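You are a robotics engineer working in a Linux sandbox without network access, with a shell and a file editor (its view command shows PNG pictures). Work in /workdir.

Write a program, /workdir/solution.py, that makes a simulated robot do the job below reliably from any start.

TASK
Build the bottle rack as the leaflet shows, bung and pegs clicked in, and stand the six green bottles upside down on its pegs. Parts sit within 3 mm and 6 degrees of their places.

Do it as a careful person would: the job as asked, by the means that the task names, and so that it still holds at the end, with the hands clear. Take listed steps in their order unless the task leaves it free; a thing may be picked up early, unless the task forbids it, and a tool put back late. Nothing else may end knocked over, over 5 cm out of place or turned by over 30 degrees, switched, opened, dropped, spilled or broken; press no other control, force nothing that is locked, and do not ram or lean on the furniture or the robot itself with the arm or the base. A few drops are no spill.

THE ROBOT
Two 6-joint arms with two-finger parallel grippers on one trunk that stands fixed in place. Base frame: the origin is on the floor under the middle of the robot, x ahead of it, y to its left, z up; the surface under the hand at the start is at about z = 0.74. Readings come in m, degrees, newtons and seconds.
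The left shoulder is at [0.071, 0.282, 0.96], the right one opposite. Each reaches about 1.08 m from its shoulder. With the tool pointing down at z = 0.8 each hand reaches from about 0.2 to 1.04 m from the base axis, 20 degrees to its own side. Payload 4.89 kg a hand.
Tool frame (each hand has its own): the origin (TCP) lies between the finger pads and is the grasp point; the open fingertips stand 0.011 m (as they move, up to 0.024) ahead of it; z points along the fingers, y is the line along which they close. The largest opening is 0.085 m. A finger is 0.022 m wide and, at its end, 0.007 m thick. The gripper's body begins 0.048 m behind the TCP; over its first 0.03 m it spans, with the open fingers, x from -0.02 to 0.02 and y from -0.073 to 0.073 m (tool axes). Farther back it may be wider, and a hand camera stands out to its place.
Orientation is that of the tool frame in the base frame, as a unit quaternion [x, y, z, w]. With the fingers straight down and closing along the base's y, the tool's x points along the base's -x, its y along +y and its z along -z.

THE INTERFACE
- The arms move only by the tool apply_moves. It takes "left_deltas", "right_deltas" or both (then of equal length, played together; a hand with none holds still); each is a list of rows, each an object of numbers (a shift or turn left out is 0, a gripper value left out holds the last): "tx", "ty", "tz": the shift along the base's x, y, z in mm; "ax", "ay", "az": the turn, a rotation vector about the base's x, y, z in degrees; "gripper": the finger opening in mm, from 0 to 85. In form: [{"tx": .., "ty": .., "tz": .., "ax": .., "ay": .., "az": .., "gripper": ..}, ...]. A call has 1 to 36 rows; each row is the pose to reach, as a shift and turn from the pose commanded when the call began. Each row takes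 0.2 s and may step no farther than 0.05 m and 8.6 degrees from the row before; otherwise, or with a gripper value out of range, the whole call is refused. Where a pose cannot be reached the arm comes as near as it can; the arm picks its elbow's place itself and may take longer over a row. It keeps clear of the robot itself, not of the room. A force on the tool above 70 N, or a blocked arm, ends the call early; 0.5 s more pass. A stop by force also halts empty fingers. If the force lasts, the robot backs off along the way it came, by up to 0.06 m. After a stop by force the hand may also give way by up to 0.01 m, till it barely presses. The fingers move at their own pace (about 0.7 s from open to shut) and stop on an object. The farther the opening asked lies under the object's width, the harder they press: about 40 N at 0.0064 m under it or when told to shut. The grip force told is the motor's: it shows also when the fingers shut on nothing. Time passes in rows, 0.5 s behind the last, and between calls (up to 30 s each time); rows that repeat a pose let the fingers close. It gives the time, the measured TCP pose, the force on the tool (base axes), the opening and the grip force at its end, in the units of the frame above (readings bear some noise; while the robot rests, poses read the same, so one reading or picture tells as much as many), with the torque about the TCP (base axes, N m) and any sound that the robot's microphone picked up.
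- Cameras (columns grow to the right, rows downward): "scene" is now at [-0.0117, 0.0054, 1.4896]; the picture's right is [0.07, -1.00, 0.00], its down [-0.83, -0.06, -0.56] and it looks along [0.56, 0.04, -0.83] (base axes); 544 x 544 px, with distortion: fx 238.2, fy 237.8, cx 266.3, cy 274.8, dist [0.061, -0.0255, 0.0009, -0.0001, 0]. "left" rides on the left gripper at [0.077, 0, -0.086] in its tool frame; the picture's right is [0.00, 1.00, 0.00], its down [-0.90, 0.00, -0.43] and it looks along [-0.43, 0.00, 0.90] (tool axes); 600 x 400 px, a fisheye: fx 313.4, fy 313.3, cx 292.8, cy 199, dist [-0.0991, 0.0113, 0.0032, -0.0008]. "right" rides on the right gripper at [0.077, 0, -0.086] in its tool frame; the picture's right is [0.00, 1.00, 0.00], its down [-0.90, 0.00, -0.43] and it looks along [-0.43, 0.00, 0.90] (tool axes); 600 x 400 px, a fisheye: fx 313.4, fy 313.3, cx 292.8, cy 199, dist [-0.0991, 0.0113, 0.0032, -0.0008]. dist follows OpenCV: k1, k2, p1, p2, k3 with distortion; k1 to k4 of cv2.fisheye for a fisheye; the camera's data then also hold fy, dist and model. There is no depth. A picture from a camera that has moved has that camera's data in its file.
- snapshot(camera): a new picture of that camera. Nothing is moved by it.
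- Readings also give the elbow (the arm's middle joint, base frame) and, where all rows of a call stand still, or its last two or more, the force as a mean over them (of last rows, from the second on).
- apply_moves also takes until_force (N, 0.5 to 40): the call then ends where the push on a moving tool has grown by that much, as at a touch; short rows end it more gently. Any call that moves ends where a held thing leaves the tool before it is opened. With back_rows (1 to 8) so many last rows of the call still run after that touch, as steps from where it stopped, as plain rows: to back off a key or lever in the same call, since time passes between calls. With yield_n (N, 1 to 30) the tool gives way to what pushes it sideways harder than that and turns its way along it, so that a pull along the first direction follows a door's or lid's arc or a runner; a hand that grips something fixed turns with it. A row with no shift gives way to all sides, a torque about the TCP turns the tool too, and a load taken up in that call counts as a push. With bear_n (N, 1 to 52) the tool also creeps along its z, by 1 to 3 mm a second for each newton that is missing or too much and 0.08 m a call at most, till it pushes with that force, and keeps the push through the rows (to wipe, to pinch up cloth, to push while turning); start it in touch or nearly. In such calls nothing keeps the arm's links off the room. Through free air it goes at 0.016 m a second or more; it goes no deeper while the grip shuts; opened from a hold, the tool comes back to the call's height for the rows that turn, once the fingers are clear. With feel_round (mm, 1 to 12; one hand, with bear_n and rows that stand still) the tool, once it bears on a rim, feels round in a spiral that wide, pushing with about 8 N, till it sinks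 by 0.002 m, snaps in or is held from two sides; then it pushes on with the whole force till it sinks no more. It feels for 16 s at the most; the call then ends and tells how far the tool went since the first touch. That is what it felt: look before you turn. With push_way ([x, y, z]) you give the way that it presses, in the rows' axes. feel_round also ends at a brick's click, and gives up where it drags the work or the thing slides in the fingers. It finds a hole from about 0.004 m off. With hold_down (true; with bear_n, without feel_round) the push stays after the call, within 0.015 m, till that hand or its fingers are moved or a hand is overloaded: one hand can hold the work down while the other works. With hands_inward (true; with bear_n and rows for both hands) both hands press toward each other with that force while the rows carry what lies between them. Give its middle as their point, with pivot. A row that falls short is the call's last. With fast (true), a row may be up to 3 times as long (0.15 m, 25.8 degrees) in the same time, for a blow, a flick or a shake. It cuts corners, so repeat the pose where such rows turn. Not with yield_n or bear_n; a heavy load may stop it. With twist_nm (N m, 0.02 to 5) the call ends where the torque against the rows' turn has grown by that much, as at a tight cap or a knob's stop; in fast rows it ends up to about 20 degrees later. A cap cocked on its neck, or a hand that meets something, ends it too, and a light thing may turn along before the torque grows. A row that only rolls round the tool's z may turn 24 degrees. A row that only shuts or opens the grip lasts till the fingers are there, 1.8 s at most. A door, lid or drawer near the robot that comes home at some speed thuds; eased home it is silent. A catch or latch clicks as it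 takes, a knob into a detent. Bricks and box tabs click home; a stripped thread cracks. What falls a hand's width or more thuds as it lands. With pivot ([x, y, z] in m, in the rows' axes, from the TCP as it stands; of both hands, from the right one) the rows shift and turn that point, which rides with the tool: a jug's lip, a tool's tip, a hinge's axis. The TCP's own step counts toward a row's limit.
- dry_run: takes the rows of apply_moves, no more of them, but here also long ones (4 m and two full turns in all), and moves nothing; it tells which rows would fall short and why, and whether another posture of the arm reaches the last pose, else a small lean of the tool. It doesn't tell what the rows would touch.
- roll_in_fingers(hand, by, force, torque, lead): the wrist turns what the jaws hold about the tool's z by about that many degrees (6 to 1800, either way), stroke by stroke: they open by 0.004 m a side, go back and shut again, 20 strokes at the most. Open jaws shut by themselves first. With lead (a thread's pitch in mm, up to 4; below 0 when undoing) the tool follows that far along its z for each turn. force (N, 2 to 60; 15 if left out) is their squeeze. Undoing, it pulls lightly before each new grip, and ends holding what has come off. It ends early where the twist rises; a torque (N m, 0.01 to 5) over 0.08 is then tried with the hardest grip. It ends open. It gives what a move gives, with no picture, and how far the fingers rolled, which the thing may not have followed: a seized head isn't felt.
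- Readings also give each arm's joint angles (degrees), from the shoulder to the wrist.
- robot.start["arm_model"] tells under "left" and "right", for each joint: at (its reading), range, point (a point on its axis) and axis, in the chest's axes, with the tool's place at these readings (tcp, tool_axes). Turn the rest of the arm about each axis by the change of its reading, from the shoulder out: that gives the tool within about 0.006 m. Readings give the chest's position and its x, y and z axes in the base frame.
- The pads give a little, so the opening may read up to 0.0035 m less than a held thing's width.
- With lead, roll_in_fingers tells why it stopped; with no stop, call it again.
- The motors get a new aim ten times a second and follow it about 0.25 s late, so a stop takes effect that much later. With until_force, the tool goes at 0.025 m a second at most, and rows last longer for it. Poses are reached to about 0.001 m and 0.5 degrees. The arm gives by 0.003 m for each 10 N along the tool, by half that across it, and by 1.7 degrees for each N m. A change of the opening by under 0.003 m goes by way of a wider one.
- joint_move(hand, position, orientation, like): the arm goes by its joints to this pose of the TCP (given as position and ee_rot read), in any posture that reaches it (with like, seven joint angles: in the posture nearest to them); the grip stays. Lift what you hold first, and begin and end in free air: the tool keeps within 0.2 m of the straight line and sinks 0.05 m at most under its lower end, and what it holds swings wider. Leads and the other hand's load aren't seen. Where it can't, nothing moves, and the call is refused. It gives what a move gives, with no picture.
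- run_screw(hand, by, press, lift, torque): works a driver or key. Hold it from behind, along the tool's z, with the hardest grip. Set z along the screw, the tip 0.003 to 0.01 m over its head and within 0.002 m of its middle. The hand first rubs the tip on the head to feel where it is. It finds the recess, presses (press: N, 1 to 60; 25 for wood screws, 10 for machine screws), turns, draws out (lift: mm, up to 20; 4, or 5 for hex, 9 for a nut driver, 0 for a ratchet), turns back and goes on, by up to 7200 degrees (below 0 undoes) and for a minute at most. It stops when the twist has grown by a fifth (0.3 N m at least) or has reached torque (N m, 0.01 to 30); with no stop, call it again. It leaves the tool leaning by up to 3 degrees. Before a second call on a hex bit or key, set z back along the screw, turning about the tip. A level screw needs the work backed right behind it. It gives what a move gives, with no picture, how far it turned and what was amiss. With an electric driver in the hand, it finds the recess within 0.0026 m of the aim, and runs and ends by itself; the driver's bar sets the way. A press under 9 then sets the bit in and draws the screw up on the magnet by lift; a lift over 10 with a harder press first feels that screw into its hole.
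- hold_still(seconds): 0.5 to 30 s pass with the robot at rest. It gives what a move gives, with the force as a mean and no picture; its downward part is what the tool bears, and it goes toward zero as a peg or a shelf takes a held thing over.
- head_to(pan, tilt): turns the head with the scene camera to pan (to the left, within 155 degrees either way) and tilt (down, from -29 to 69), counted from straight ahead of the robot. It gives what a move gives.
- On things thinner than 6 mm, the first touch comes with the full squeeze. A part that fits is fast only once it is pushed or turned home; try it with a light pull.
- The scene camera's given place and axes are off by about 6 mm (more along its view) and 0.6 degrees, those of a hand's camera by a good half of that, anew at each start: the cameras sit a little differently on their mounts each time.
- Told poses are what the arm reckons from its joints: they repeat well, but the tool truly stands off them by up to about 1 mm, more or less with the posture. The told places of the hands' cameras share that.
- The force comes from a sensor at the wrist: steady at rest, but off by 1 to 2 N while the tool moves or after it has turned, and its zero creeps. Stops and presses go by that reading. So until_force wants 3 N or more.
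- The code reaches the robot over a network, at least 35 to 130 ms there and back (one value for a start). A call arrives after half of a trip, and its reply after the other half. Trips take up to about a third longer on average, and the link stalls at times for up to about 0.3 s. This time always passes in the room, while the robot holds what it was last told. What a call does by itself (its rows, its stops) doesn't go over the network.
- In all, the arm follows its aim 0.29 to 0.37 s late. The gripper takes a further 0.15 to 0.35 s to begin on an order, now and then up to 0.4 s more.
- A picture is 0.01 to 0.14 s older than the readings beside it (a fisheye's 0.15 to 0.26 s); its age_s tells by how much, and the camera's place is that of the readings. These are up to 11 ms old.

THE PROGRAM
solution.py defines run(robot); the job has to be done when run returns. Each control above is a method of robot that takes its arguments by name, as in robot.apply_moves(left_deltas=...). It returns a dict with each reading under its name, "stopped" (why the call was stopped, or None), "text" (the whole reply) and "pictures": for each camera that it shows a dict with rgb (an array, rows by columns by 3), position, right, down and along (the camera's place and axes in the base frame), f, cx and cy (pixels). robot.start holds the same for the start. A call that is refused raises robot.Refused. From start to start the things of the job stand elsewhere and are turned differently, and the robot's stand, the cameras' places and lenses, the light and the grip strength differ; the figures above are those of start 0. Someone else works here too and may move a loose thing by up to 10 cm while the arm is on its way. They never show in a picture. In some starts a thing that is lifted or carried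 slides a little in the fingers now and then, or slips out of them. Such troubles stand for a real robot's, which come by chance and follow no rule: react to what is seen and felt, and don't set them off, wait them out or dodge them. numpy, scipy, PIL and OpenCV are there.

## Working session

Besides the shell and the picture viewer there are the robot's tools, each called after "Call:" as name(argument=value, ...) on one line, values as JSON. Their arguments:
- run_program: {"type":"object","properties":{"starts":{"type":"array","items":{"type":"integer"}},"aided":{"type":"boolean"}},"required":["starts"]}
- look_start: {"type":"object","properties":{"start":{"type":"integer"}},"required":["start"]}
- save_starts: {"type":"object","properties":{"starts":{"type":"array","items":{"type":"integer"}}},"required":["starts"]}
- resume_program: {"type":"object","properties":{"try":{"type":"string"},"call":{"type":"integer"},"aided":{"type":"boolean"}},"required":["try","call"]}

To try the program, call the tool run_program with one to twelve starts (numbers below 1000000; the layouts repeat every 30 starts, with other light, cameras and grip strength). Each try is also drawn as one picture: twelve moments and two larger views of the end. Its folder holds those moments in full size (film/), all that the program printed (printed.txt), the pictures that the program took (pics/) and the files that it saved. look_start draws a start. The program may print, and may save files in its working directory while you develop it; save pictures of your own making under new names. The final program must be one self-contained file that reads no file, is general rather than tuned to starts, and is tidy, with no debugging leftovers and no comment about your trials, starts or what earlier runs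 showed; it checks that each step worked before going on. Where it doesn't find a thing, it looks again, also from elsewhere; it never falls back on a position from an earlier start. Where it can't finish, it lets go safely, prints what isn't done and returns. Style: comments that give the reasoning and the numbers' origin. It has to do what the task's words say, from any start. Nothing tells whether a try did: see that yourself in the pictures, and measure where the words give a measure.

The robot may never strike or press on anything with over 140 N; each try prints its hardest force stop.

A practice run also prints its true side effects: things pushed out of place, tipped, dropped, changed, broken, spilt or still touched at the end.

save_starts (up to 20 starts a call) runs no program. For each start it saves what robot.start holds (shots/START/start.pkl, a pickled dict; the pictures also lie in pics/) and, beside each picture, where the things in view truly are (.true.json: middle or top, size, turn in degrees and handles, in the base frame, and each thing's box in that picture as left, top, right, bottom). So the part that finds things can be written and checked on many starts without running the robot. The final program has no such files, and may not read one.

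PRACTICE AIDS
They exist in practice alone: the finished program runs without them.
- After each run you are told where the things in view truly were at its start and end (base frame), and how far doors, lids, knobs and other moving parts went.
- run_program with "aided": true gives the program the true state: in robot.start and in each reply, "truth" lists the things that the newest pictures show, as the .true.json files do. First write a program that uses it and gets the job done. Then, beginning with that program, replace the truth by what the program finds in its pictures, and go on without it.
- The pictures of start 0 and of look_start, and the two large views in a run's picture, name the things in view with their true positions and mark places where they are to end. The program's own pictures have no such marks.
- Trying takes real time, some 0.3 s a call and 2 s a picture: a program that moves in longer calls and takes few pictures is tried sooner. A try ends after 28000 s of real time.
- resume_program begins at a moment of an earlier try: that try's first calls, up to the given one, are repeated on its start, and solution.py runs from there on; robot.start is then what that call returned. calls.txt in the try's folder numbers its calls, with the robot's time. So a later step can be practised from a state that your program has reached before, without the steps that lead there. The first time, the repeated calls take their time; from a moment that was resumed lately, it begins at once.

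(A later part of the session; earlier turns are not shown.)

Call:
run_program(starts=[4,34,70,74,75,76,77,78,79,81,82,83], aided=true)

```text
start 4: the program ran to its end; ended at 958 s after 478 calls; force stops 1, the hardest at 81 N; side effects: none; picture: runs/039_start4/film.png
truly, at the start (base frame, m): drip pan middle [0.57, 0.158, 0.749], turned -86.0 degrees; peg rail middle [0.535, -0.098, 0.755], turned 0.0 degrees; peg rail middle [0.681, -0.363, 0.751], turned 0.0 degrees; stubby beer bottle middle [0.426, 0.52, 0.819], turned -92.0 degrees; stubby beer bottle middle [0.413, 0.431, 0.819], turned -102.0 degrees; stubby beer bottle middle [0.524, 0.438, 0.819], turned -151.0 degrees; stubby beer bottle middle [0.401, 0.236, 0.815], turned 142.0 degrees; stubby beer bottle middle [0.671, 0.566, 0.819], turned 104.0 degrees; stubby beer bottle middle [0.634, 0.416, 0.819], turned -65.0 degrees; drain bung middle [0.396, -0.202, 0.756], turned -176.0 degrees; bottle peg middle [0.37, -0.254, 0.785], turned -135.0 degrees; bottle peg middle [0.377, -0.388, 0.78], turned 2.0 degrees; bottle peg middle [0.369, 0.093, 0.78], turned 51.0 degrees; bottle peg middle [0.451, -0.175, 0.784], turned 87.0 degrees; bottle peg middle [0.751, -0.163, 0.78], turned -162.0 degrees; bottle peg middle [0.881, -0.205, 0.78], turned 14.0 degrees
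truly, at the end (base frame, m): drip pan middle [0.572, 0.16, 0.749], turned -86.0 degrees; peg rail middle [0.624, 0.164, 0.755], turned 94.0 degrees; peg rail middle [0.491, -0.492, 0.751], turned 61.0 degrees; stubby beer bottle middle [0.426, 0.52, 0.819], turned -92.0 degrees; stubby beer bottle middle [0.413, 0.431, 0.819], turned -102.0 degrees; stubby beer bottle middle [0.524, 0.438, 0.819], turned -151.0 degrees; stubby beer bottle middle [0.401, 0.236, 0.815], turned 142.0 degrees; stubby beer bottle middle [0.671, 0.566, 0.819], turned 104.0 degrees; stubby beer bottle middle [0.634, 0.416, 0.819], turned -65.0 degrees; drain bung middle [0.575, 0.114, 0.757], turned 169.0 degrees; bottle peg middle [0.369, -0.255, 0.785], turned -134.0 degrees; bottle peg middle [0.368, 0.093, 0.78], turned 106.0 degrees; bottle peg middle [0.617, 0.255, 0.798], turned 32.0 degrees; bottle peg middle [0.631, 0.072, 0.798], turned 92.0 degrees; bottle peg middle [0.624, 0.164, 0.798], turned -147.0 degrees; bottle peg middle [0.536, -0.411, 0.794], turned 15.0 degrees
70 DROP peg right [0.61 0.25 0.87]
135 Setback: a peg is stuck to what it stands on.
150 Setback: a peg is stuck to what it stands on.
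183 Setback: a rail is not where it was seen.
222 Setback: a peg does not go down in its place.
235 Setback: a peg has not landed where it was to be put down.
242 Setback: the left arm fell short.
249 Setback: the left arm fell short.
256 Setback: stopped in row 13 (right hand): the force on the tool passed its limit at 81 N (the readings are from after the stop) (hand on the other arm); the commanded pose is now the measured one.
258 Setback: the left arm fell short.
268 Setback: the left arm fell short.
281 Setback: a peg has not landed where it was to be put down.
478 Not done: the second row of pegs (1 of 3 in place), the first row of bottles (0 of 3 in place), the second row of bottles (0 of 3 in place).

start 34: the program ran to its end; ended at 721 s after 321 calls; force stops 0; side effects: none; picture: runs/039_start34/film.png
truly, at the start (base frame, m): drip pan middle [0.57, 0.158, 0.749], turned -86.0 degrees; peg rail middle [0.535, -0.098, 0.755], turned 0.0 degrees; peg rail middle [0.681, -0.363, 0.751], turned 0.0 degrees; stubby beer bottle middle [0.426, 0.52, 0.819], turned -92.0 degrees; stubby beer bottle middle [0.413, 0.431, 0.819], turned -102.0 degrees; stubby beer bottle middle [0.524, 0.438, 0.819], turned -151.0 degrees; stubby beer bottle middle [0.401, 0.236, 0.815], turned 142.0 degrees; stubby beer bottle middle [0.671, 0.566, 0.819], turned 104.0 degrees; stubby beer bottle middle [0.634, 0.416, 0.819], turned -65.0 degrees; drain bung middle [0.396, -0.202, 0.756], turned -176.0 degrees; bottle peg middle [0.37, -0.254, 0.785], turned -135.0 degrees; bottle peg middle [0.377, -0.388, 0.78], turned 2.0 degrees; bottle peg middle [0.369, 0.093, 0.78], turned 51.0 degrees; bottle peg middle [0.451, -0.175, 0.784], turned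 87.0 degrees; bottle peg middle [0.751, -0.163, 0.78], turned -162.0 degrees; bottle peg middle [0.881, -0.205, 0.78], turned 14.0 degrees
truly, at the end (base frame, m): drip pan middle [0.569, 0.159, 0.749], turned -86.0 degrees; peg rail middle [0.621, 0.163, 0.755], turned 94.0 degrees; peg rail middle [0.517, 0.155, 0.755], turned 94.0 degrees; stubby beer bottle middle [0.517, 0.156, 0.846], turned -96.0 degrees; stubby beer bottle middle [0.51, 0.246, 0.846], turned -92.0 degrees; stubby beer bottle middle [0.628, 0.071, 0.846], turned 6.0 degrees; stubby beer bottle middle [0.613, 0.255, 0.846], turned 63.0 degrees; stubby beer bottle middle [0.671, 0.566, 0.819], turned 104.0 degrees; stubby beer bottle middle [0.62, 0.163, 0.846], turned -79.0 degrees; drain bung middle [0.573, 0.113, 0.757], turned 169.0 degrees; bottle peg middle [0.369, -0.255, 0.785], turned -133.0 degrees; bottle peg middle [0.517, 0.156, 0.798], turned 98.0 degrees; bottle peg middle [0.614, 0.255, 0.798], turned 46.0 degrees; bottle peg middle [0.628, 0.072, 0.798], turned 91.0 degrees; bottle peg middle [0.621, 0.163, 0.798], turned -144.0 degrees; bottle peg middle [0.51, 0.247, 0.798], turned 48.0 degrees
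114 Setback: a peg is stuck to what it stands on.
129 Setback: a peg is stuck to what it stands on.
278 DROP bottle left [0.48 0.36 1.11]
321 Not done: the second row of pegs (2 of 3 in place), the second row of bottles (2 of 3 in place).

start 70: the program ran to its end; ended at 854 s after 379 calls; force stops 0; side effects: none; picture: runs/039_start70/film.png
truly, at the start (base frame, m): drip pan middle [0.732, -0.024, 0.749], turned -91.0 degrees; peg rail middle [0.685, -0.248, 0.755], turned 0.0 degrees; peg rail middle [0.685, -0.324, 0.755], turned 0.0 degrees; stubby beer bottle middle [0.813, 0.391, 0.819], turned 100.0 degrees; stubby beer bottle middle [0.6, 0.273, 0.819], turned 52.0 degrees; stubby beer bottle middle [0.658, 0.401, 0.819], turned 75.0 degrees; stubby beer bottle middle [0.563, -0.065, 0.815], turned 160.0 degrees; stubby beer bottle middle [0.526, 0.071, 0.815], turned -115.0 degrees; stubby beer bottle middle [0.78, 0.209, 0.819], turned 23.0 degrees; drain bung middle [0.898, -0.39, 0.752], turned 77.0 degrees; bottle peg middle [0.653, -0.4, 0.784], turned -100.0 degrees; bottle peg middle [0.58, -0.486, 0.78], turned 93.0 degrees; bottle peg middle [0.68, -0.532, 0.78], turned 57.0 degrees; bottle peg middle [0.581, -0.146, 0.78], turned -23.0 degrees; bottle peg middle [0.932, -0.328, 0.78], turned 142.0 degrees; bottle peg middle [0.574, -0.423, 0.784], turned 175.0 degrees
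truly, at the end (base frame, m): drip pan middle [0.731, -0.024, 0.749], turned -91.0 degrees; peg rail middle [0.782, -0.025, 0.755], turned 89.0 degrees; peg rail middle [0.679, -0.024, 0.755], turned 89.0 degrees; stubby beer bottle middle [0.678, -0.024, 0.846], turned 108.0 degrees; stubby beer bottle middle [0.679, 0.067, 0.846], turned 138.0 degrees; stubby beer bottle middle [0.677, -0.116, 0.846], turned 134.0 degrees; stubby beer bottle middle [0.783, 0.067, 0.846], turned 19.0 degrees; stubby beer bottle middle [0.782, -0.025, 0.846], turned -55.0 degrees; stubby beer bottle middle [0.781, -0.117, 0.846], turned 176.0 degrees; bottle peg middle [0.678, -0.116, 0.798], turned -91.0 degrees; bottle peg middle [0.679, -0.024, 0.798], turned 83.0 degrees; bottle peg middle [0.68, 0.068, 0.798], turned 85.0 degrees; bottle peg middle [0.781, -0.117, 0.798], turned -65.0 degrees; bottle peg middle [0.783, -0.025, 0.798], turned 162.0 degrees; bottle peg middle [0.784, 0.067, 0.798], turned -136.0 degrees
69 DROP peg right [ 0.58 -0.15  0.86]
379 The rack is built and holds the six bottles.

start 74: the program ran to its end; ended at 893 s after 416 calls; force stops 0; side effects: none; picture: runs/039_start74/film.png
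truly, at the start (base frame, m): drip pan middle [0.639, 0.081, 0.749], turned 77.0 degrees; peg rail middle [0.635, -0.148, 0.755], turned 0.0 degrees; peg rail middle [0.635, -0.224, 0.755], turned 0.0 degrees; stubby beer bottle middle [0.46, 0.239, 0.815], turned 3.0 degrees; stubby beer bottle middle [0.712, 0.517, 0.819], turned 11.0 degrees; stubby beer bottle middle [0.63, 0.471, 0.819], turned -15.0 degrees; stubby beer bottle middle [0.629, 0.382, 0.819], turned 81.0 degrees; stubby beer bottle middle [0.49, 0.467, 0.819], turned -85.0 degrees; stubby beer bottle middle [0.726, 0.402, 0.819], turned 170.0 degrees; drain bung middle [0.554, -0.417, 0.752], turned 99.0 degrees; bottle peg middle [0.598, -0.418, 0.78], turned -1.0 degrees; bottle peg middle [0.817, -0.197, 0.78], turned -15.0 degrees; bottle peg middle [0.884, -0.286, 0.78], turned 130.0 degrees; bottle peg middle [0.514, -0.333, 0.784], turned 151.0 degrees; bottle peg middle [0.9, -0.222, 0.78], turned 122.0 degrees; bottle peg middle [0.657, -0.297, 0.784], turned -126.0 degrees
truly, at the end (base frame, m): drip pan middle [0.64, 0.081, 0.749], turned 77.0 degrees; peg rail middle [0.59, 0.093, 0.755], turned 77.0 degrees; peg rail middle [0.691, 0.07, 0.755], turned 77.0 degrees; stubby beer bottle middle [0.61, 0.184, 0.846], turned -47.0 degrees; stubby beer bottle middle [0.67, -0.019, 0.846], turned -175.0 degrees; stubby beer bottle middle [0.71, 0.16, 0.846], turned 152.0 degrees; stubby beer bottle middle [0.589, 0.093, 0.846], turned 117.0 degrees; stubby beer bottle middle [0.69, 0.069, 0.846], turned -9.0 degrees; stubby beer bottle middle [0.57, 0.004, 0.846], turned 27.0 degrees; bottle peg middle [0.67, -0.02, 0.798], turned 16.0 degrees; bottle peg middle [0.59, 0.093,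 0.798], turned -8.0 degrees; bottle peg middle [0.711, 0.16, 0.798], turned 147.0 degrees; bottle peg middle [0.57, 0.003, 0.798], turned 158.0 degrees; bottle peg middle [0.691, 0.07, 0.798], turned 20.0 degrees; bottle peg middle [0.61, 0.183, 0.798], turned -109.0 degrees; parts tray middle [0.627, 0.432, 0.746], turned -84.0 degrees
141 DROP peg right [ 0.64 -0.01  0.9 ]
226 DROP bottle left [0.54 0.16 1.04]
416 The rack is built and holds the six bottles.

start 75: the program ran to its end; ended at 827 s after 383 calls; force stops 0; side effects: none; picture: runs/039_start75/film.png
truly, at the start (base frame, m): drip pan middle [0.678, 0.028, 0.749], turned -14.0 degrees; peg rail middle [0.685, -0.198, 0.755], turned 0.0 degrees; peg rail middle [0.685, -0.274, 0.755], turned 0.0 degrees; stubby beer bottle middle [0.559, 0.309, 0.819], turned 43.0 degrees; stubby beer bottle middle [0.769, 0.429, 0.819], turned 97.0 degrees; stubby beer bottle middle [0.674, 0.371, 0.819], turned -74.0 degrees; stubby beer bottle middle [0.653, 0.247, 0.819], turned -57.0 degrees; stubby beer bottle middle [0.819, 0.354, 0.819], turned 178.0 degrees; stubby beer bottle middle [0.754, 0.241, 0.819], turned -52.0 degrees; drain bung middle [0.809, -0.142, 0.752], turned 34.0 degrees; bottle peg middle [0.493, -0.151, 0.78], turned 121.0 degrees; bottle peg middle [0.589, -0.353, 0.784], turned -177.0 degrees; bottle peg middle [0.679, -0.337, 0.784], turned 28.0 degrees; bottle peg middle [0.663, -0.523, 0.78], turned 86.0 degrees; bottle peg middle [0.628, -0.462, 0.78], turned 165.0 degrees; bottle peg middle [0.992, -0.211, 0.78], turned 28.0 degrees
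truly, at the end (base frame, m): drip pan middle [0.678, 0.029, 0.749], turned -14.0 degrees; peg rail middle [0.69, 0.08, 0.755], turned -14.0 degrees; peg rail middle [0.666, -0.022, 0.755], turned -14.0 degrees; stubby beer bottle middle [0.6, 0.101, 0.846], turned 154.0 degrees; stubby beer bottle middle [0.578, 0.0, 0.846], turned 99.0 degrees; stubby beer bottle middle [0.754, -0.044, 0.846], turned 31.0 degrees; stubby beer bottle middle [0.778, 0.058, 0.846], turned -116.0 degrees; stubby beer bottle middle [0.666, -0.021, 0.846], turned 18.0 degrees; stubby beer bottle middle [0.689, 0.079, 0.846], turned -121.0 degrees; drain bung middle [0.723, 0.018, 0.757], turned 40.0 degrees; bottle peg middle [0.6, 0.101, 0.798], turned 128.0 degrees; bottle peg middle [0.69, 0.08, 0.798], turned -164.0 degrees; bottle peg middle [0.779, 0.058, 0.798], turned 44.0 degrees; bottle peg middle [0.577, 0.0, 0.798], turned 101.0 degrees; bottle peg middle [0.666, -0.022, 0.798], turned -178.0 degrees; bottle peg middle [0.756, -0.043, 0.798], turned 14.0 degrees
108 DROP peg right [ 0.64 -0.14  0.87]
273 DROP bottle right [ 0.6  -0.07  1.11]
383 The rack is built and holds the six bottles.

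start 76: the program ran to its end; ended at 1703 s after 735 calls; force stops 0; side effects: none; picture: runs/039_start76/film.png
truly, at the start (base frame, m): drip pan middle [0.575, 0.056, 0.749], turned -97.0 degrees; peg rail middle [0.535, -0.198, 0.755], turned 0.0 degrees; peg rail middle [0.535, -0.274, 0.755], turned 0.0 degrees; stubby beer bottle middle [0.403, 0.176, 0.815], turned -108.0 degrees; stubby beer bottle middle [0.464, 0.314, 0.819], turned -90.0 degrees; stubby beer bottle middle [0.662, 0.48, 0.819], turned 85.0 degrees; stubby beer bottle middle [0.387, 0.001, 0.815], turned 153.0 degrees; stubby beer bottle middle [0.448, 0.468, 0.819], turned -110.0 degrees; stubby beer bottle middle [0.53, 0.432, 0.819], turned 104.0 degrees; drain bung middle [0.431, -0.401, 0.756], turned -147.0 degrees; bottle peg middle [0.419, -0.113, 0.78], turned -174.0 degrees; bottle peg middle [0.73, -0.442, 0.78], turned -124.0 degrees; bottle peg middle [0.794, -0.29, 0.78], turned 84.0 degrees; bottle peg middle [0.514, -0.504, 0.78], turned -44.0 degrees; bottle peg middle [0.61, -0.515, 0.78], turned -20.0 degrees; bottle peg middle [0.484, -0.401, 0.784], turned 75.0 degrees
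truly, at the end (base frame, m): drip pan middle [0.575, 0.056, 0.749], turned -98.0 degrees; peg rail middle [0.626, 0.049, 0.755], turned 82.0 degrees; peg rail middle [0.504, 0.066, 0.768], turned 82.0 degrees; stubby beer bottle middle [0.625, 0.048, 0.846], turned -69.0 degrees; stubby beer bottle middle [0.615, -0.043, 0.846], turned -78.0 degrees; stubby beer bottle middle [0.576, -0.403, 0.819], turned 97.0 degrees; stubby beer bottle middle [0.638, 0.14, 0.846], turned 19.0 degrees; stubby beer bottle middle [0.408, 0.08, 0.769], turned 82.0 degrees; stubby beer bottle middle [0.423, 0.169, 0.769], turned 82.0 degrees; drain bung middle [0.568, 0.011, 0.757], turned -125.0 degrees; bottle peg middle [0.613, -0.043, 0.798], turned 179.0 degrees; bottle peg middle [0.626, 0.049, 0.798], turned -101.0 degrees; bottle peg middle [0.638, 0.14, 0.798], turned 95.0 degrees; bottle peg middle [0.446, -0.022, 0.765], turned -150.0 degrees; bottle peg middle [0.462, 0.072, 0.771], turned -75.0 degrees; bottle peg middle [0.474, 0.163, 0.772], turned 83.0 degrees
95 DROP peg right [ 0.8  -0.29  0.82]
324 DROP bottle right [ 0.57 -0.07  1.1 ]
410 Setback: a bottle has not landed on the foot of its peg.
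436 Setback: a peg is not where it was seen.
450 Setback: a bottle has not landed on the foot of its peg.
464 Setback: a bottle has not landed on the foot of its peg.
478 Setback: a bottle has not landed on the foot of its peg.
735 Not done: the second row of bottles (0 of 3 in place).

start 77: the program ran to its end; ended at 813 s after 369 calls; force stops 0; side effects: none; picture: runs/039_start77/film.png
truly, at the start (base frame, m): drip pan middle [0.649, 0.097, 0.749], turned -83.0 degrees; peg rail middle [0.635, -0.148, 0.755], turned 0.0 degrees; peg rail middle [0.635, -0.224, 0.755], turned 0.0 degrees; stubby beer bottle middle [0.502, 0.475, 0.819], turned -171.0 degrees; stubby beer bottle middle [0.472, 0.192, 0.815], turned 114.0 degrees; stubby beer bottle middle [0.602, 0.504, 0.819], turned 109.0 degrees; stubby beer bottle middle [0.648, 0.338, 0.819], turned -70.0 degrees; stubby beer bottle middle [0.766, 0.501, 0.819], turned -54.0 degrees; stubby beer bottle middle [0.736, 0.329, 0.819], turned -71.0 degrees; drain bung middle [0.844, -0.169, 0.752], turned 132.0 degrees; bottle peg middle [0.488, 0.104, 0.78], turned -75.0 degrees; bottle peg middle [0.629, -0.432, 0.78], turned -106.0 degrees; bottle peg middle [0.436, -0.229, 0.78], turned -117.0 degrees; bottle peg middle [0.716, -0.406, 0.78], turned -167.0 degrees; bottle peg middle [0.502, -0.297, 0.784], turned -130.0 degrees; bottle peg middle [0.968, -0.217, 0.78], turned 121.0 degrees
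truly, at the end (base frame, m): drip pan middle [0.649, 0.097, 0.749], turned -82.0 degrees; peg rail middle [0.701, 0.105, 0.755], turned 98.0 degrees; peg rail middle [0.598, 0.091, 0.755], turned 98.0 degrees; stubby beer bottle middle [0.586, 0.181, 0.846], turned 18.0 degrees; stubby beer bottle middle [0.688, 0.195, 0.846], turned 82.0 degrees; stubby beer bottle middle [0.597, 0.091, 0.846], turned 109.0 degrees; stubby beer bottle middle [0.7, 0.104, 0.846], turned -72.0 degrees; stubby beer bottle middle [0.609, 0.0, 0.846], turned -90.0 degrees; stubby beer bottle middle [0.712, 0.013, 0.846], turned -71.0 degrees; drain bung middle [0.655, 0.052, 0.757], turned 140.0 degrees; bottle peg middle [0.713, 0.014, 0.798], turned 163.0 degrees; bottle peg middle [0.598, 0.091, 0.798], turned -88.0 degrees; bottle peg middle [0.689, 0.196, 0.798], turned -109.0 degrees; bottle peg middle [0.61, 0.0, 0.798], turned -149.0 degrees; bottle peg middle [0.701, 0.105, 0.798], turned -124.0 degrees; bottle peg middle [0.586, 0.182, 0.798], turned 139.0 degrees
71 DROP peg right [0.69 0.19 0.87]
369 The rack is built and holds the six bottles.

start 78: the program ran to its end; ended at 806 s after 378 calls; force stops 0; side effects: none; picture: runs/039_start78/film.png
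truly, at the start (base frame, m): drip pan middle [0.533, 0.044, 0.749], turned 2.0 degrees; peg rail middle [0.535, -0.198, 0.755], turned 0.0 degrees; peg rail middle [0.535, -0.274, 0.755], turned 0.0 degrees; stubby beer bottle middle [0.414, 0.395, 0.819], turned -89.0 degrees; stubby beer bottle middle [0.415, 0.285, 0.819], turned -89.0 degrees; stubby beer bottle middle [0.55, 0.406, 0.819], turned -152.0 degrees; stubby beer bottle middle [0.509, 0.286, 0.819], turned -89.0 degrees; stubby beer bottle middle [0.664, 0.381, 0.819], turned 64.0 degrees; stubby beer bottle middle [0.603, 0.288, 0.819], turned -89.0 degrees; drain bung middle [0.438, -0.107, 0.752], turned 169.0 degrees; bottle peg middle [0.619, -0.461, 0.78], turned 13.0 degrees; bottle peg middle [0.522, -0.469, 0.78], turned 103.0 degrees; bottle peg middle [0.557, -0.109, 0.78], turned 93.0 degrees; bottle peg middle [0.828, -0.213, 0.78], turned -104.0 degrees; bottle peg middle [0.811, -0.299, 0.78], turned -115.0 degrees; bottle peg middle [0.346, -0.297, 0.78], turned -68.0 degrees
truly, at the end (base frame, m): drip pan middle [0.532, 0.044, 0.749], turned 2.0 degrees; peg rail middle [0.53, 0.095, 0.755], turned 2.0 degrees; peg rail middle [0.534, -0.009, 0.755], turned 2.0 degrees; stubby beer bottle middle [0.441, -0.012, 0.846], turned -110.0 degrees; stubby beer bottle middle [0.437, 0.091, 0.846], turned -57.0 degrees; stubby beer bottle middle [0.533, -0.008, 0.846], turned -6.0 degrees; stubby beer bottle middle [0.621, 0.098, 0.846], turned -80.0 degrees; stubby beer bottle middle [0.625, -0.005, 0.846], turned -4.0 degrees; stubby beer bottle middle [0.529, 0.095, 0.846], turned -80.0 degrees; drain bung middle [0.578, 0.045, 0.757], turned 171.0 degrees; bottle peg middle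 [0.442, -0.012, 0.798], turned 45.0 degrees; bottle peg middle [0.534, -0.009, 0.798], turned 125.0 degrees; bottle peg middle [0.622, 0.099, 0.798], turned 96.0 degrees; bottle peg middle [0.438, 0.091, 0.798], turned -91.0 degrees; bottle peg middle [0.53, 0.095, 0.798], turned -94.0 degrees; bottle peg middle [0.626, -0.005, 0.798], turned 13.0 degrees
267 DROP bottle left [0.54 0.12 1.11]
378 The rack is built and holds the six bottles.

start 79: the program ran to its end; ended at 872 s after 402 calls; force stops 0; side effects: none; picture: runs/039_start79/film.png
truly, at the start (base frame, m): drip pan middle [0.627, 0.07, 0.749], turned -179.0 degrees; peg rail middle [0.658, -0.12, 0.755], turned 2.0 degrees; peg rail middle [0.796, -0.432, 0.751], turned -15.0 degrees; stubby beer bottle middle [0.699, 0.422, 0.819], turned -141.0 degrees; stubby beer bottle middle [0.754, 0.338, 0.819], turned -172.0 degrees; stubby beer bottle middle [0.779, 0.232, 0.815], turned -35.0 degrees; stubby beer bottle middle [0.645, 0.305, 0.819], turned 126.0 degrees; stubby beer bottle middle [0.815, 0.443, 0.819], turned -139.0 degrees; stubby beer bottle middle [0.514, 0.229, 0.815], turned -119.0 degrees; drain bung middle [0.668, -0.258, 0.756], turned 11.0 degrees; bottle peg middle [0.678, -0.202, 0.784], turned -10.0 degrees; bottle peg middle [0.59, -0.205, 0.784], turned -71.0 degrees; bottle peg middle [0.766, -0.203, 0.784], turned 140.0 degrees; bottle peg middle [0.528, -0.268, 0.784], turned -124.0 degrees; bottle peg middle [0.878, -0.307, 0.78], turned 139.0 degrees; bottle peg middle [0.995, -0.151, 0.78], turned 20.0 degrees
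truly, at the end (base frame, m): drip pan middle [0.625, 0.07, 0.749], turned -179.0 degrees; peg rail middle [0.626, 0.018, 0.755], turned 1.0 degrees; peg rail middle [0.624, 0.121, 0.755], turned 1.0 degrees; stubby beer bottle middle [0.624, 0.121, 0.846], turned -48.0 degrees; stubby beer bottle middle [0.716, 0.123, 0.846], turned -18.0 degrees; stubby beer bottle middle [0.626, 0.018, 0.846], turned -134.0 degrees; stubby beer bottle middle [0.534, 0.016, 0.846], turned 65.0 degrees; stubby beer bottle middle [0.532, 0.119, 0.846], turned 9.0 degrees; stubby beer bottle middle [0.718, 0.02, 0.846], turned 2.0 degrees; drain bung middle [0.579, 0.069, 0.757], turned -29.0 degrees; bottle peg middle [0.534, 0.017, 0.798], turned 0.0 degrees; bottle peg middle [0.626, 0.018, 0.798], turned -61.0 degrees; bottle peg middle [0.718, 0.02, 0.798], turned 150.0 degrees; bottle peg middle [0.532, 0.12, 0.798], turned -113.0 degrees; bottle peg middle [0.625, 0.121, 0.798], turned 161.0 degrees; bottle peg middle [0.716, 0.123, 0.798], turned 21.0 degrees
188 DROP bottle right [0.72 0.02 1.  ]
224 Setback: a bottle is not where it was seen.
402 The rack is built and holds the six bottles.

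start 81: the program ran to its end; ended at 876 s after 416 calls; force stops 0; side effects: none; picture: runs/039_start81/film.png
truly, at the start (base frame, m): drip pan middle [0.598, 0.027, 0.749], turned -87.0 degrees; peg rail middle [0.585, -0.198, 0.755], turned 0.0 degrees; peg rail middle [0.585, -0.274, 0.755], turned 0.0 degrees; stubby beer bottle middle [0.449, 0.426, 0.819], turned -64.0 degrees; stubby beer bottle middle [0.692, 0.237, 0.819], turned 172.0 degrees; stubby beer bottle middle [0.584, 0.257, 0.819], turned 177.0 degrees; stubby beer bottle middle [0.449, 0.341, 0.819], turned -9.0 degrees; stubby beer bottle middle [0.631, 0.377, 0.819], turned -116.0 degrees; stubby beer bottle middle [0.418, 0.027, 0.815], turned 125.0 degrees; drain bung middle [0.64, -0.519, 0.752], turned -45.0 degrees; bottle peg middle [0.518, -0.518, 0.78], turned -106.0 degrees; bottle peg middle [0.514, -0.401, 0.784], turned 142.0 degrees; bottle peg middle [0.444, -0.398, 0.784], turned -119.0 degrees; bottle peg middle [0.44, -0.1, 0.78], turned -170.0 degrees; bottle peg middle [0.692, -0.486, 0.78], turned -91.0 degrees; bottle peg middle [0.684, -0.352, 0.784], turned 58.0 degrees
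truly, at the end (base frame, m): drip pan middle [0.598, 0.028, 0.749], turned -87.0 degrees; peg rail middle [0.65, 0.031, 0.755], turned 93.0 degrees; peg rail middle [0.547, 0.025, 0.755], turned 93.0 degrees; stubby beer bottle middle [0.551, -0.067, 0.846], turned -102.0 degrees; stubby beer bottle middle [0.655, -0.061, 0.846], turned 23.0 degrees; stubby beer bottle middle [0.649, 0.031, 0.846], turned -125.0 degrees; stubby beer bottle middle [0.54, 0.116, 0.846], turned -142.0 degrees; stubby beer bottle middle [0.546, 0.025, 0.846], turned -32.0 degrees; stubby beer bottle middle [0.644, 0.123, 0.846], turned 58.0 degrees; drain bung middle [0.601, -0.018, 0.757], turned -32.0 degrees; bottle peg middle [0.552, -0.067, 0.798], turned -72.0 degrees; bottle peg middle [0.65, 0.031, 0.798], turned 165.0 degrees; bottle peg middle [0.541, 0.117, 0.798], turned -69.0 degrees; bottle peg middle [0.656, -0.061, 0.798], turned 115.0 degrees; bottle peg middle [0.547, 0.025, 0.798], turned -58.0 degrees; bottle peg middle [0.645, 0.123, 0.798], turned 81.0 degrees
32 Setback: the right hand's load slipped out.
86 DROP peg right [0.57 0.04 0.88]
252 DROP bottle left [0.6  0.1  1.12]
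416 The rack is built and holds the six bottles.

start 82: the program ran to its end; ended at 937 s after 416 calls; force stops 0; side effects: none; picture: runs/039_start82/film.png
truly, at the start (base frame, m): drip pan middle [0.754, -0.032, 0.749], turned -82.0 degrees; peg rail middle [0.735, -0.248, 0.755], turned 0.0 degrees; peg rail middle [0.735, -0.324, 0.755], turned 0.0 degrees; stubby beer bottle middle [0.777, 0.308, 0.819], turned -84.0 degrees; stubby beer bottle middle [0.575, 0.088, 0.815], turned -10.0 degrees; stubby beer bottle middle [0.598, 0.388, 0.819], turned 156.0 degrees; stubby beer bottle middle [0.608, 0.238, 0.819], turned -159.0 degrees; stubby beer bottle middle [0.822, 0.396, 0.819], turned -142.0 degrees; stubby beer bottle middle [0.693, 0.327, 0.819], turned -14.0 degrees; drain bung middle [0.671, -0.566, 0.752], turned 98.0 degrees; bottle peg middle [0.581, -0.171, 0.78], turned -6.0 degrees; bottle peg middle [0.944, -0.405, 0.78], turned -38.0 degrees; bottle peg middle [0.676, -0.409, 0.784], turned 136.0 degrees; bottle peg middle [0.75, -0.426, 0.784], turned 106.0 degrees; bottle peg middle [0.625, -0.53, 0.78], turned 93.0 degrees; bottle peg middle [0.534, -0.435, 0.78], turned 137.0 degrees
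truly, at the end (base frame, m): drip pan middle [0.754, -0.03, 0.749], turned -82.0 degrees; peg rail middle [0.805, -0.023, 0.755], turned 98.0 degrees; peg rail middle [0.702, -0.037, 0.755], turned 98.0 degrees; stubby beer bottle middle [0.816, -0.115, 0.846], turned -59.0 degrees; stubby beer bottle middle [0.791, 0.068, 0.846], turned -174.0 degrees; stubby beer bottle middle [0.713, -0.129, 0.846], turned 61.0 degrees; stubby beer bottle middle [0.804, -0.023, 0.846], turned -72.0 degrees; stubby beer bottle middle [0.701, -0.037, 0.846], turned -1.0 degrees; stubby beer bottle middle [0.688, 0.055, 0.846], turned -148.0 degrees; drain bung middle [0.76, -0.076, 0.757], turned 122.0 degrees; bottle peg middle [0.805, -0.023, 0.798], turned -20.0 degrees; bottle peg middle [0.792, 0.068, 0.798], turned 153.0 degrees; bottle peg middle [0.714, -0.128, 0.798], turned 113.0 degrees; bottle peg middle [0.702, -0.037, 0.798], turned 121.0 degrees; bottle peg middle [0.69, 0.055, 0.798], turned 155.0 degrees
50 Setback: the right hand missed a rail.
226 DROP bottle left [0.6  0.16 1.04]
252 Setback: a bottle is not where it was seen.
416 The rack is built and holds the six bottles.

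start 83: the program ran to its end; ended at 753 s after 359 calls; force stops 0; side effects: none; picture: runs/039_start83/film.png
truly, at the start (base frame, m): drip pan middle [0.622, -0.032, 0.749], turned -93.0 degrees; peg rail middle [0.585, -0.248, 0.755], turned 0.0 degrees; peg rail middle [0.585, -0.324, 0.755], turned 0.0 degrees; stubby beer bottle middle [0.543, 0.204, 0.819], turned -168.0 degrees; stubby beer bottle middle [0.456, 0.002, 0.815], turned 139.0 degrees; stubby beer bottle middle [0.585, 0.327, 0.819], turned -3.0 degrees; stubby beer bottle middle [0.456, 0.109, 0.815], turned -27.0 degrees; stubby beer bottle middle [0.715, 0.387, 0.819], turned 47.0 degrees; stubby beer bottle middle [0.671, 0.29, 0.819], turned 29.0 degrees; drain bung middle [0.638, -0.509, 0.752], turned 108.0 degrees; bottle peg middle [0.536, -0.575, 0.78], turned 163.0 degrees; bottle peg middle [0.392, -0.255, 0.78], turned -157.0 degrees; bottle peg middle [0.464, -0.074, 0.78], turned 144.0 degrees; bottle peg middle [0.668, -0.45, 0.784], turned -65.0 degrees; bottle peg middle [0.861, -0.39, 0.78], turned 56.0 degrees; bottle peg middle [0.486, -0.511, 0.78], turned -88.0 degrees
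truly, at the end (base frame, m): drip pan middle [0.622, -0.031, 0.749], turned -93.0 degrees; peg rail middle [0.675, -0.033, 0.755], turned 87.0 degrees; peg rail middle [0.571, -0.028, 0.755], turned 87.0 degrees; stubby beer bottle middle [0.671, -0.124, 0.846], turned 11.0 degrees; stubby beer bottle middle [0.678, 0.059, 0.846], turned 37.0 degrees; stubby beer bottle middle [0.57, -0.028, 0.846], turned -170.0 degrees; stubby beer bottle middle [0.674, -0.033, 0.846], turned -144.0 degrees; stubby beer bottle middle [0.566, -0.119, 0.846], turned 151.0 degrees; stubby beer bottle middle [0.574, 0.063, 0.846], turned 158.0 degrees; drain bung middle [0.62, -0.077, 0.757], turned 97.0 degrees; bottle peg middle [0.566, -0.12, 0.798], turned -170.0 degrees; bottle peg middle [0.675, -0.033, 0.798], turned -120.0 degrees; bottle peg middle [0.679, 0.059, 0.798], turned 101.0 degrees; bottle peg middle [0.671, -0.125, 0.798], turned -46.0 degrees; bottle peg middle [0.571, -0.028, 0.798], turned 73.0 degrees; bottle peg middle [0.575, 0.063, 0.798], turned -28.0 degrees
137 DROP peg right [ 0.51 -0.36  0.92]
235 DROP bottle left [0.54 0.21 0.95]
359 The rack is built and holds the six bottles.
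```

```bash
cd /workdir; python dev/log.py 039_start4 150 262 | cut -c1-230
```

```text
150 fetch/take/leave_stuck/release/fingers r 372 -257 800 -30 26 0 g27 F[0 1 0]
  >> Setback: a peg is stuck to what it stands on.
151  r 372 -257 800 -30 26 0 g27 F[ 0  1 -1]
152 free_empty_hands/release/fingers r 372 -258 800 -30 25 1 g42 F[0 1 0]
153 inspect/look_round/travel r 303 -214 979 -32 0 0 g85 F[0 0 0]
154 inspect/look_round/look
155 inspect/look_round/travel r 301 -292 979 28 0 -0 g85 F[-1  0  4]
156 inspect/look_round/look
157 inspect/look_round/travel r 367 -334 979 88 -0 0 g85 F[ 0 -1  6]
158 inspect/look_round/look
        peg true [0.369, -0.255, 0.785] yaw -134 tilt 3 | err [-1 -1 -6] dyaw 0.0 tilt 0
159 fetch/take/approach/travel r 878 -205 866 10 25 -0 g40 F[1 0 2]
160 fetch/take/approach/look (same)
161 fetch/take/lower r 881 -205 800 10 25 0 g40 F[-1  0  1]
162 fetch/take/grip/fingers r 881 -205 800 10 25 0 g15 F[-1  0  1]
163 fetch/take/comes_free/lift r 881 -205 820 10 25 0 g15 F[0 0 0]
164 fetch/take/lift r 881 -205 865 10 25 0 g15 F[0 1 0]
165 click_in/approach/travel r 510 245 868 44 25 1 g15 F[0 0 2]
166 click_in/approach/look (same)
167 click_in/move_exactly r 511 245 830 44 25 -0 g15 F[-1  0  2]
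168 click_in/press r 511 246 818 44 25 -0 g15 F[-1 -2 15] HEARD snap
169 click_in/let_go_in/release/fingers r 511 245 811 45 25 0 g35 F[0 1 2]
170 click_in/let_go_in/lift r 511 246 861 45 25 -0 g35 F[0 0 2]
171 fetch/take/approach/travel r 375 -388 865 -70 25 -0 g39 F[-2  0 -4]
172 fetch/take/approach/look (same)
173 fetch/take/lower r 376 -390 800 -70 25 0 g39 F[ 0  0 -1]
174 fetch/take/grip/fingers r 376 -390 800 -70 25 0 g15 F[ 0  0 -1]
175 fetch/take/comes_free/lift r 376 -390 820 -70 25 0 g15 F[ 0  0 -1]
176 fetch/take/lift r 376 -390 865 -70 25 -0 g15 F[ 0  0 -1]
177 click_in/approach/travel r 517 154 868 24 25 -0 g15 F[1 1 5]
178 click_in/approach/look (same)
179 click_in/move_exactly r 519 154 831 24 25 0 g15 F[1 0 4]
180 click_in/press r 519 154 822 24 25 0 g15 F[ 0 -1 15]
181 click_in/press/comes_free/lift r 519 154 847 24 25 -0 g15 F[1 0 4]
182 click_in/approach/travel r 525 61 863 24 25 -0 g15 F[1 1 3]
183 click_in/approach/look
        rail true [0.525, 0.061, 0.797] yaw 94 tilt 1 | err [ -7  93 -43] dyaw 0.5 tilt 0
        peg true [0.369, -0.255, 0.785] yaw -134 tilt 3 | err [-1 -1 -6] dyaw 0.0 tilt 0
        peg true [0.517, 0.153, 0.839] yaw 49 tilt 1 | err [  7 -92   3] dyaw 0.0 tilt 2
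  >> Setback: a rail is not where it was seen.
184  r 525 61 863 24 25 -0 g15 F[2 1 3]
185 inspect/look_round/make_way_for/travel r 569 -399 1110 0 26 -0 g15 F[0 0 1]
186 inspect/look_round/travel l 536 139 979 -98 -0 -0 g85 F[ 2  0 -1]
187 inspect/look_round/look
        rail true [0.569, -0.399, 1.043] yaw 70 tilt 1 | err [ -51  553 -289] dyaw 24.5 tilt 0
        peg true [0.369, -0.255, 0.785] yaw -134 tilt 3 | err [-1 -1 -6] dyaw 0.0 tilt 0
        peg true [0.599, -0.312, 1.085] yaw 25 tilt 1 | err [-31 -87   3] dyaw 0.0 tilt 3
188 inspect/look_round/travel l 464 110 980 -37 -0 0 g85 F[ 1  0 -1]
189 inspect/look_round/look (same)
190 inspect/look_round/travel l 454 32 979 22 0 -0 g85 F[0 1 1]
191 inspect/look_round/look
        rail true [0.569, -0.399, 1.043] yaw 70 tilt 1 | err [ -52  553 -289] dyaw 24.3 tilt 0
        peg true [0.369, -0.255, 0.785] yaw -134 tilt 3 | err [-1 -1 -6] dyaw 0.0 tilt 0
        peg true [0.599, -0.312, 1.085] yaw 25 tilt 1 | err [-31 -87   3] dyaw 0.0 tilt 3
192 click_in/approach/make_way_for/travel l 420 500 1110 -0 0 -0 g85 F[1 0 0]
193 click_in/approach/travel r 526 62 869 24 23 0 g15 F[1 0 4]
194 click_in/approach/look
        rail true [0.523, 0.06, 0.802] yaw 94 tilt 3 | err [ -6  94 -48] dyaw 0.3 tilt 0
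        peg true [0.369, -0.255, 0.785] yaw -134 tilt 3 | err [-1 -1 -6] dyaw 0.0 tilt 0
        peg true [0.517, 0.153, 0.843] yaw 49 tilt 2 | err [  6 -92   5] dyaw 0.0 tilt 1
195 click_in/move_exactly r 527 62 833 24 24 -0 g15 F[1 1 6]
196 click_in/move_exactly r 526 62 833 24 24 -0 g15 F[ 0  0 10]
197 click_in/press r 527 63 832 24 24 -0 g15 F[ 0  0 13]
198 click_in/press/comes_free/lift r 527 63 857 25 24 0 g15 F[2 0 4]
199 click_in/approach/travel r 526 63 863 25 24 0 g15 F[1 0 3]
200 click_in/approach/look
        rail true [0.524, 0.061, 0.797] yaw 95 tilt 4 | err [ -7  93 -43] dyaw -0.7 tilt 0
        peg true [0.369, -0.255, 0.785] yaw -134 tilt 3 | err [-1 -1 -6] dyaw 0.0 tilt 0
        peg true [0.516, 0.156, 0.833] yaw 50 tilt 4 | err [  7 -94  10] dyaw 0.0 tilt 0
201 click_in/move_exactly r 528 63 832 24 25 -0 g15 F[1 0 7]
202 click_in/move_exactly r 529 63 832 24 24 0 g15 F[-1 -1 10]
203 click_in/press r 529 63 832 25 25 0 g15 F[ 0  0 14]
204 click_in/press/comes_free/lift r 529 63 858 24 24 0 g15 F[1 0 2]
205 click_in/approach/travel r 527 63 864 24 24 0 g15 F[1 0 3]
206 click_in/approach/look
        rail true [0.525, 0.061, 0.797] yaw 94 tilt 4 | err [ -8  93 -43] dyaw 0.3 tilt 0
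        peg true [0.369, -0.255, 0.785] yaw -134 tilt 3 | err [-1 -1 -6] dyaw 0.0 tilt 0
        peg true [0.518, 0.156, 0.833] yaw 49 tilt 4 | err [  6 -94  10] dyaw 0.0 tilt 2
207 click_in/move_exactly r 526 62 832 24 22 -0 g15 F[ 2 -1  6]
208 click_in/move_exactly r 526 62 832 24 22 0 g15 F[0 0 7]
209 click_in/press r 526 62 832 25 22 0 g15 F[ 1  0 13]
210 click_in/press/comes_free/lift r 526 62 857 24 22 -0 g15 F[1 0 3]
211 click_in/approach/travel r 528 63 864 24 22 -0 g15 F[0 0 2]
212 click_in/approach/look
        rail true [0.524, 0.06, 0.797] yaw 94 tilt 5 | err [ -7  94 -43] dyaw 0.3 tilt 0
        peg true [0.369, -0.255, 0.785] yaw -134 tilt 3 | err [-1 -1 -6] dyaw 0.0 tilt 0
        peg true [0.517, 0.155, 0.832] yaw 49 tilt 5 | err [  6 -94  11] dyaw 0.0 tilt 1
213 click_in/move_exactly r 528 65 831 25 23 0 g15 F[1 0 5]
214 click_in/move_exactly r 528 65 831 24 23 0 g15 F[1 0 7]
215 click_in/press r 528 65 831 24 23 0 g15 F[ 0 -1 13]
216 click_in/press/comes_free/lift r 528 64 857 24 23 0 g15 F[2 0 3]
217 click_in/approach/travel r 529 62 863 24 23 0 g15 F[1 0 3]
218 click_in/approach/look
        rail true [0.524, 0.06, 0.797] yaw 94 tilt 4 | err [ -7  94 -43] dyaw 0.3 tilt 0
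        peg true [0.369, -0.255, 0.785] yaw -134 tilt 3 | err [-1 -1 -6] dyaw 0.0 tilt 0
        peg true [0.517, 0.155, 0.833] yaw 49 tilt 4 | err [  6 -94  10] dyaw 0.0 tilt 2
219 click_in/move_exactly r 530 62 832 24 21 -0 g15 F[ 0 -1  7]
220 click_in/move_exactly r 531 62 832 24 21 -0 g15 F[ 0 -1  8]
221 click_in/press r 532 62 831 24 21 -0 g15 F[-1 -2 15]
222 click_in/press/comes_free/lift r 531 62 856 24 21 0 g15 F[1 0 3]
  >> Setback: a peg does not go down in its place.
223  r 531 62 856 24 21 0 g15 F[1 0 3]
224 inspect/look_round/make_way_for/travel r 569 -400 1110 0 21 -0 g15 F[1 0 2]
225 inspect/look_round/travel l 539 140 979 -97 -0 0 g85 F[ 2  0 -1]
226 inspect/look_round/look
        rail true [0.563, -0.4, 1.044] yaw 71 tilt 5 | err [ -46  554 -290] dyaw 23.3 tilt 0
        peg true [0.369, -0.255, 0.785] yaw -134 tilt 3 | err [-1 -1 -6] dyaw 0.0 tilt 0
        peg true [0.566, -0.4, 1.09] yaw 73 tilt 5 | err [-3  1  0] dyaw 0.0 tilt 0
        peg true [0.594, -0.31, 1.079] yaw 26 tilt 5 | err [-31 -89  11] dyaw 0.0 tilt 0
227 inspect/look_round/travel l 467 111 979 -37 -0 0 g85 F[1 0 0]
228 inspect/look_round/look (same)
229 inspect/look_round/travel l 457 33 979 23 0 0 g85 F[-1  0  0]
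230 inspect/look_round/look
        rail true [0.563, -0.4, 1.044] yaw 71 tilt 5 | err [ -45  554 -290] dyaw 23.3 tilt 0
        peg true [0.369, -0.255, 0.785] yaw -134 tilt 3 | err [-1 -1 -6] dyaw 0.0 tilt 0
        peg true [0.566, -0.4, 1.09] yaw 73 tilt 5 | err [-3  1  0] dyaw 0.0 tilt 0
        peg true [0.594, -0.31, 1.079] yaw 26 tilt 5 | err [-31 -89  11] dyaw 0.0 tilt 0
231 set_down/approach/make_way_for/travel l 420 500 1110 -0 0 -0 g85 F[1 0 0]
232 set_down/approach/travel r 626 -365 839 -0 21 0 g15 F[0 0 2]
233 set_down/approach/look
        rail true [0.619, -0.365, 0.773] yaw 70 tilt 5 | err [  2 527 -19] dyaw 24.5 tilt 0
        peg true [0.369, -0.255, 0.785] yaw -134 tilt 3 | err [-1 -1 -6] dyaw 0.0 tilt 0
        peg true [0.622, -0.365, 0.819] yaw 73 tilt 5 | err [-3  1  1] dyaw 0.0 tilt 1
        peg true [0.651, -0.275, 0.809] yaw 25 tilt 4 | err [-32 -89  11] dyaw 0.0 tilt 1
234 set_down/lower r 626 -365 827 0 21 0 g15 F[0 0 1] STOP stopped in row 5 (right hand): the force
235 set_down/lower r 626 -365 827 0 21 -0 g15 F[0 1 0] STOP stopped in row 2 (right hand): the force
  >> Setback: a peg has not landed where it was to be put down.
236  r 626 -365 827 0 21 -0 g15 F[ 0  0 -1]
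237 inspect/look_round/make_way_for/travel r 569 -400 1110 -0 21 0 g15 F[ 0  0 -2]
238 inspect/look_round/travel l 689 -224 938 -114 20 0 g85 F[ 3  0 -1]
239 inspect/look_round/look
        rail true [0.562, -0.4, 1.043] yaw 70 tilt 5 | err [ -44  554 -289] dyaw 24.3 tilt 0
        peg true [0.369, -0.255, 0.785] yaw -134 tilt 3 | err [-1 -1 -6] dyaw 0.0 tilt 0
        peg true [0.566, -0.4, 1.09] yaw 73 tilt 5 | err [-4  0  1] dyaw 0.0 tilt 1
        peg true [0.596, -0.313, 1.083] yaw 25 tilt 4 | err [-34 -87   8] dyaw 0.0 tilt 1
240 inspect/look_round/travel l 557 -269 962 -54 10 -0 g85 F[ 1 -1  0]
241 inspect/look_round/look (same)
242 inspect/look_round/travel l 490 -320 1163 -16 16 -0 g85 F[ 2 -1 -1]
  >> Setback: the left arm fell short.
243  r 569 -400 1110 -0 21 0 g15 F[ 0  0 -2]
244 back_off l 557 -269 962 -54 10 0 g85 F[ 2  0 -1]
245 inspect/look_round/travel l 689 -224 938 -114 20 0 g85 F[ 2 -1 -1]
246 inspect/look_round/look (same)
247 inspect/look_round/travel l 556 -269 962 -54 10 0 g85 F[2 0 0]
248 inspect/look_round/look (same)
249 inspect/look_round/travel l 495 -329 1164 -23 20 -0 g85 F[ 2 -1  0]
  >> Setback: the left arm fell short.
250  r 569 -400 1110 -0 21 0 g15 F[ 0  0 -2]
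251 back_off l 556 -269 962 -54 10 -0 g85 F[ 2 -1  0]
252 inspect/look_round/travel l 689 -224 938 -114 20 0 g85 F[ 3 -1 -1]
253 inspect/look_round/look (same)
254 inspect/look_round/travel l 557 -269 962 -54 10 0 g85 F[ 1 -1 -1]
255 inspect/look_round/look
        rail true [0.562, -0.4, 1.043] yaw 70 tilt 5 | err [ -44  554 -289] dyaw 24.3 tilt 0
        peg true [0.369, -0.255, 0.785] yaw -134 tilt 3 | err [-1 -1 -6] dyaw 0.0 tilt 0
        peg true [0.566, -0.4, 1.09] yaw 73 tilt 5 | err [-4  0  1] dyaw 0.0 tilt 1
        peg true [0.596, -0.313, 1.082] yaw 25 tilt 4 | err [-34 -87   9] dyaw 0.0 tilt 1
256 inspect/look_round/travel l 514 -330 1045 -18 17 -4 g85 F[-4  2  3] STOP stopped in row 13 (right hand): the forc
  >> Setback: stopped in row 13 (right hand): the force on the tool passed its limit at 81 N (the readings are from after the stop) (hand on the other arm); the commanded pose is now the measured one.
257  r 568 -406 1081 -1 22 -5 g15 F[ 4 -3 -4]
258 back_off l 514 -329 1047 -18 16 -3 g85 F[-4  2  2]
  >> Setback: the left arm fell short.
259  r 568 -406 1081 -1 22 -5 g15 F[ 5 -3 -4]
260 back_off l 514 -329 1047 -18 16 -3 g85 F[-2  1  2]
261 inspect/look_round/make_way_for/travel r 568 -400 1099 0 22 -3 g15 F[  3  -4 -31]
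262 inspect/look_round/travel l 690 -223 936 -114 19 0 g85 F[ 2 -1 -1]
```

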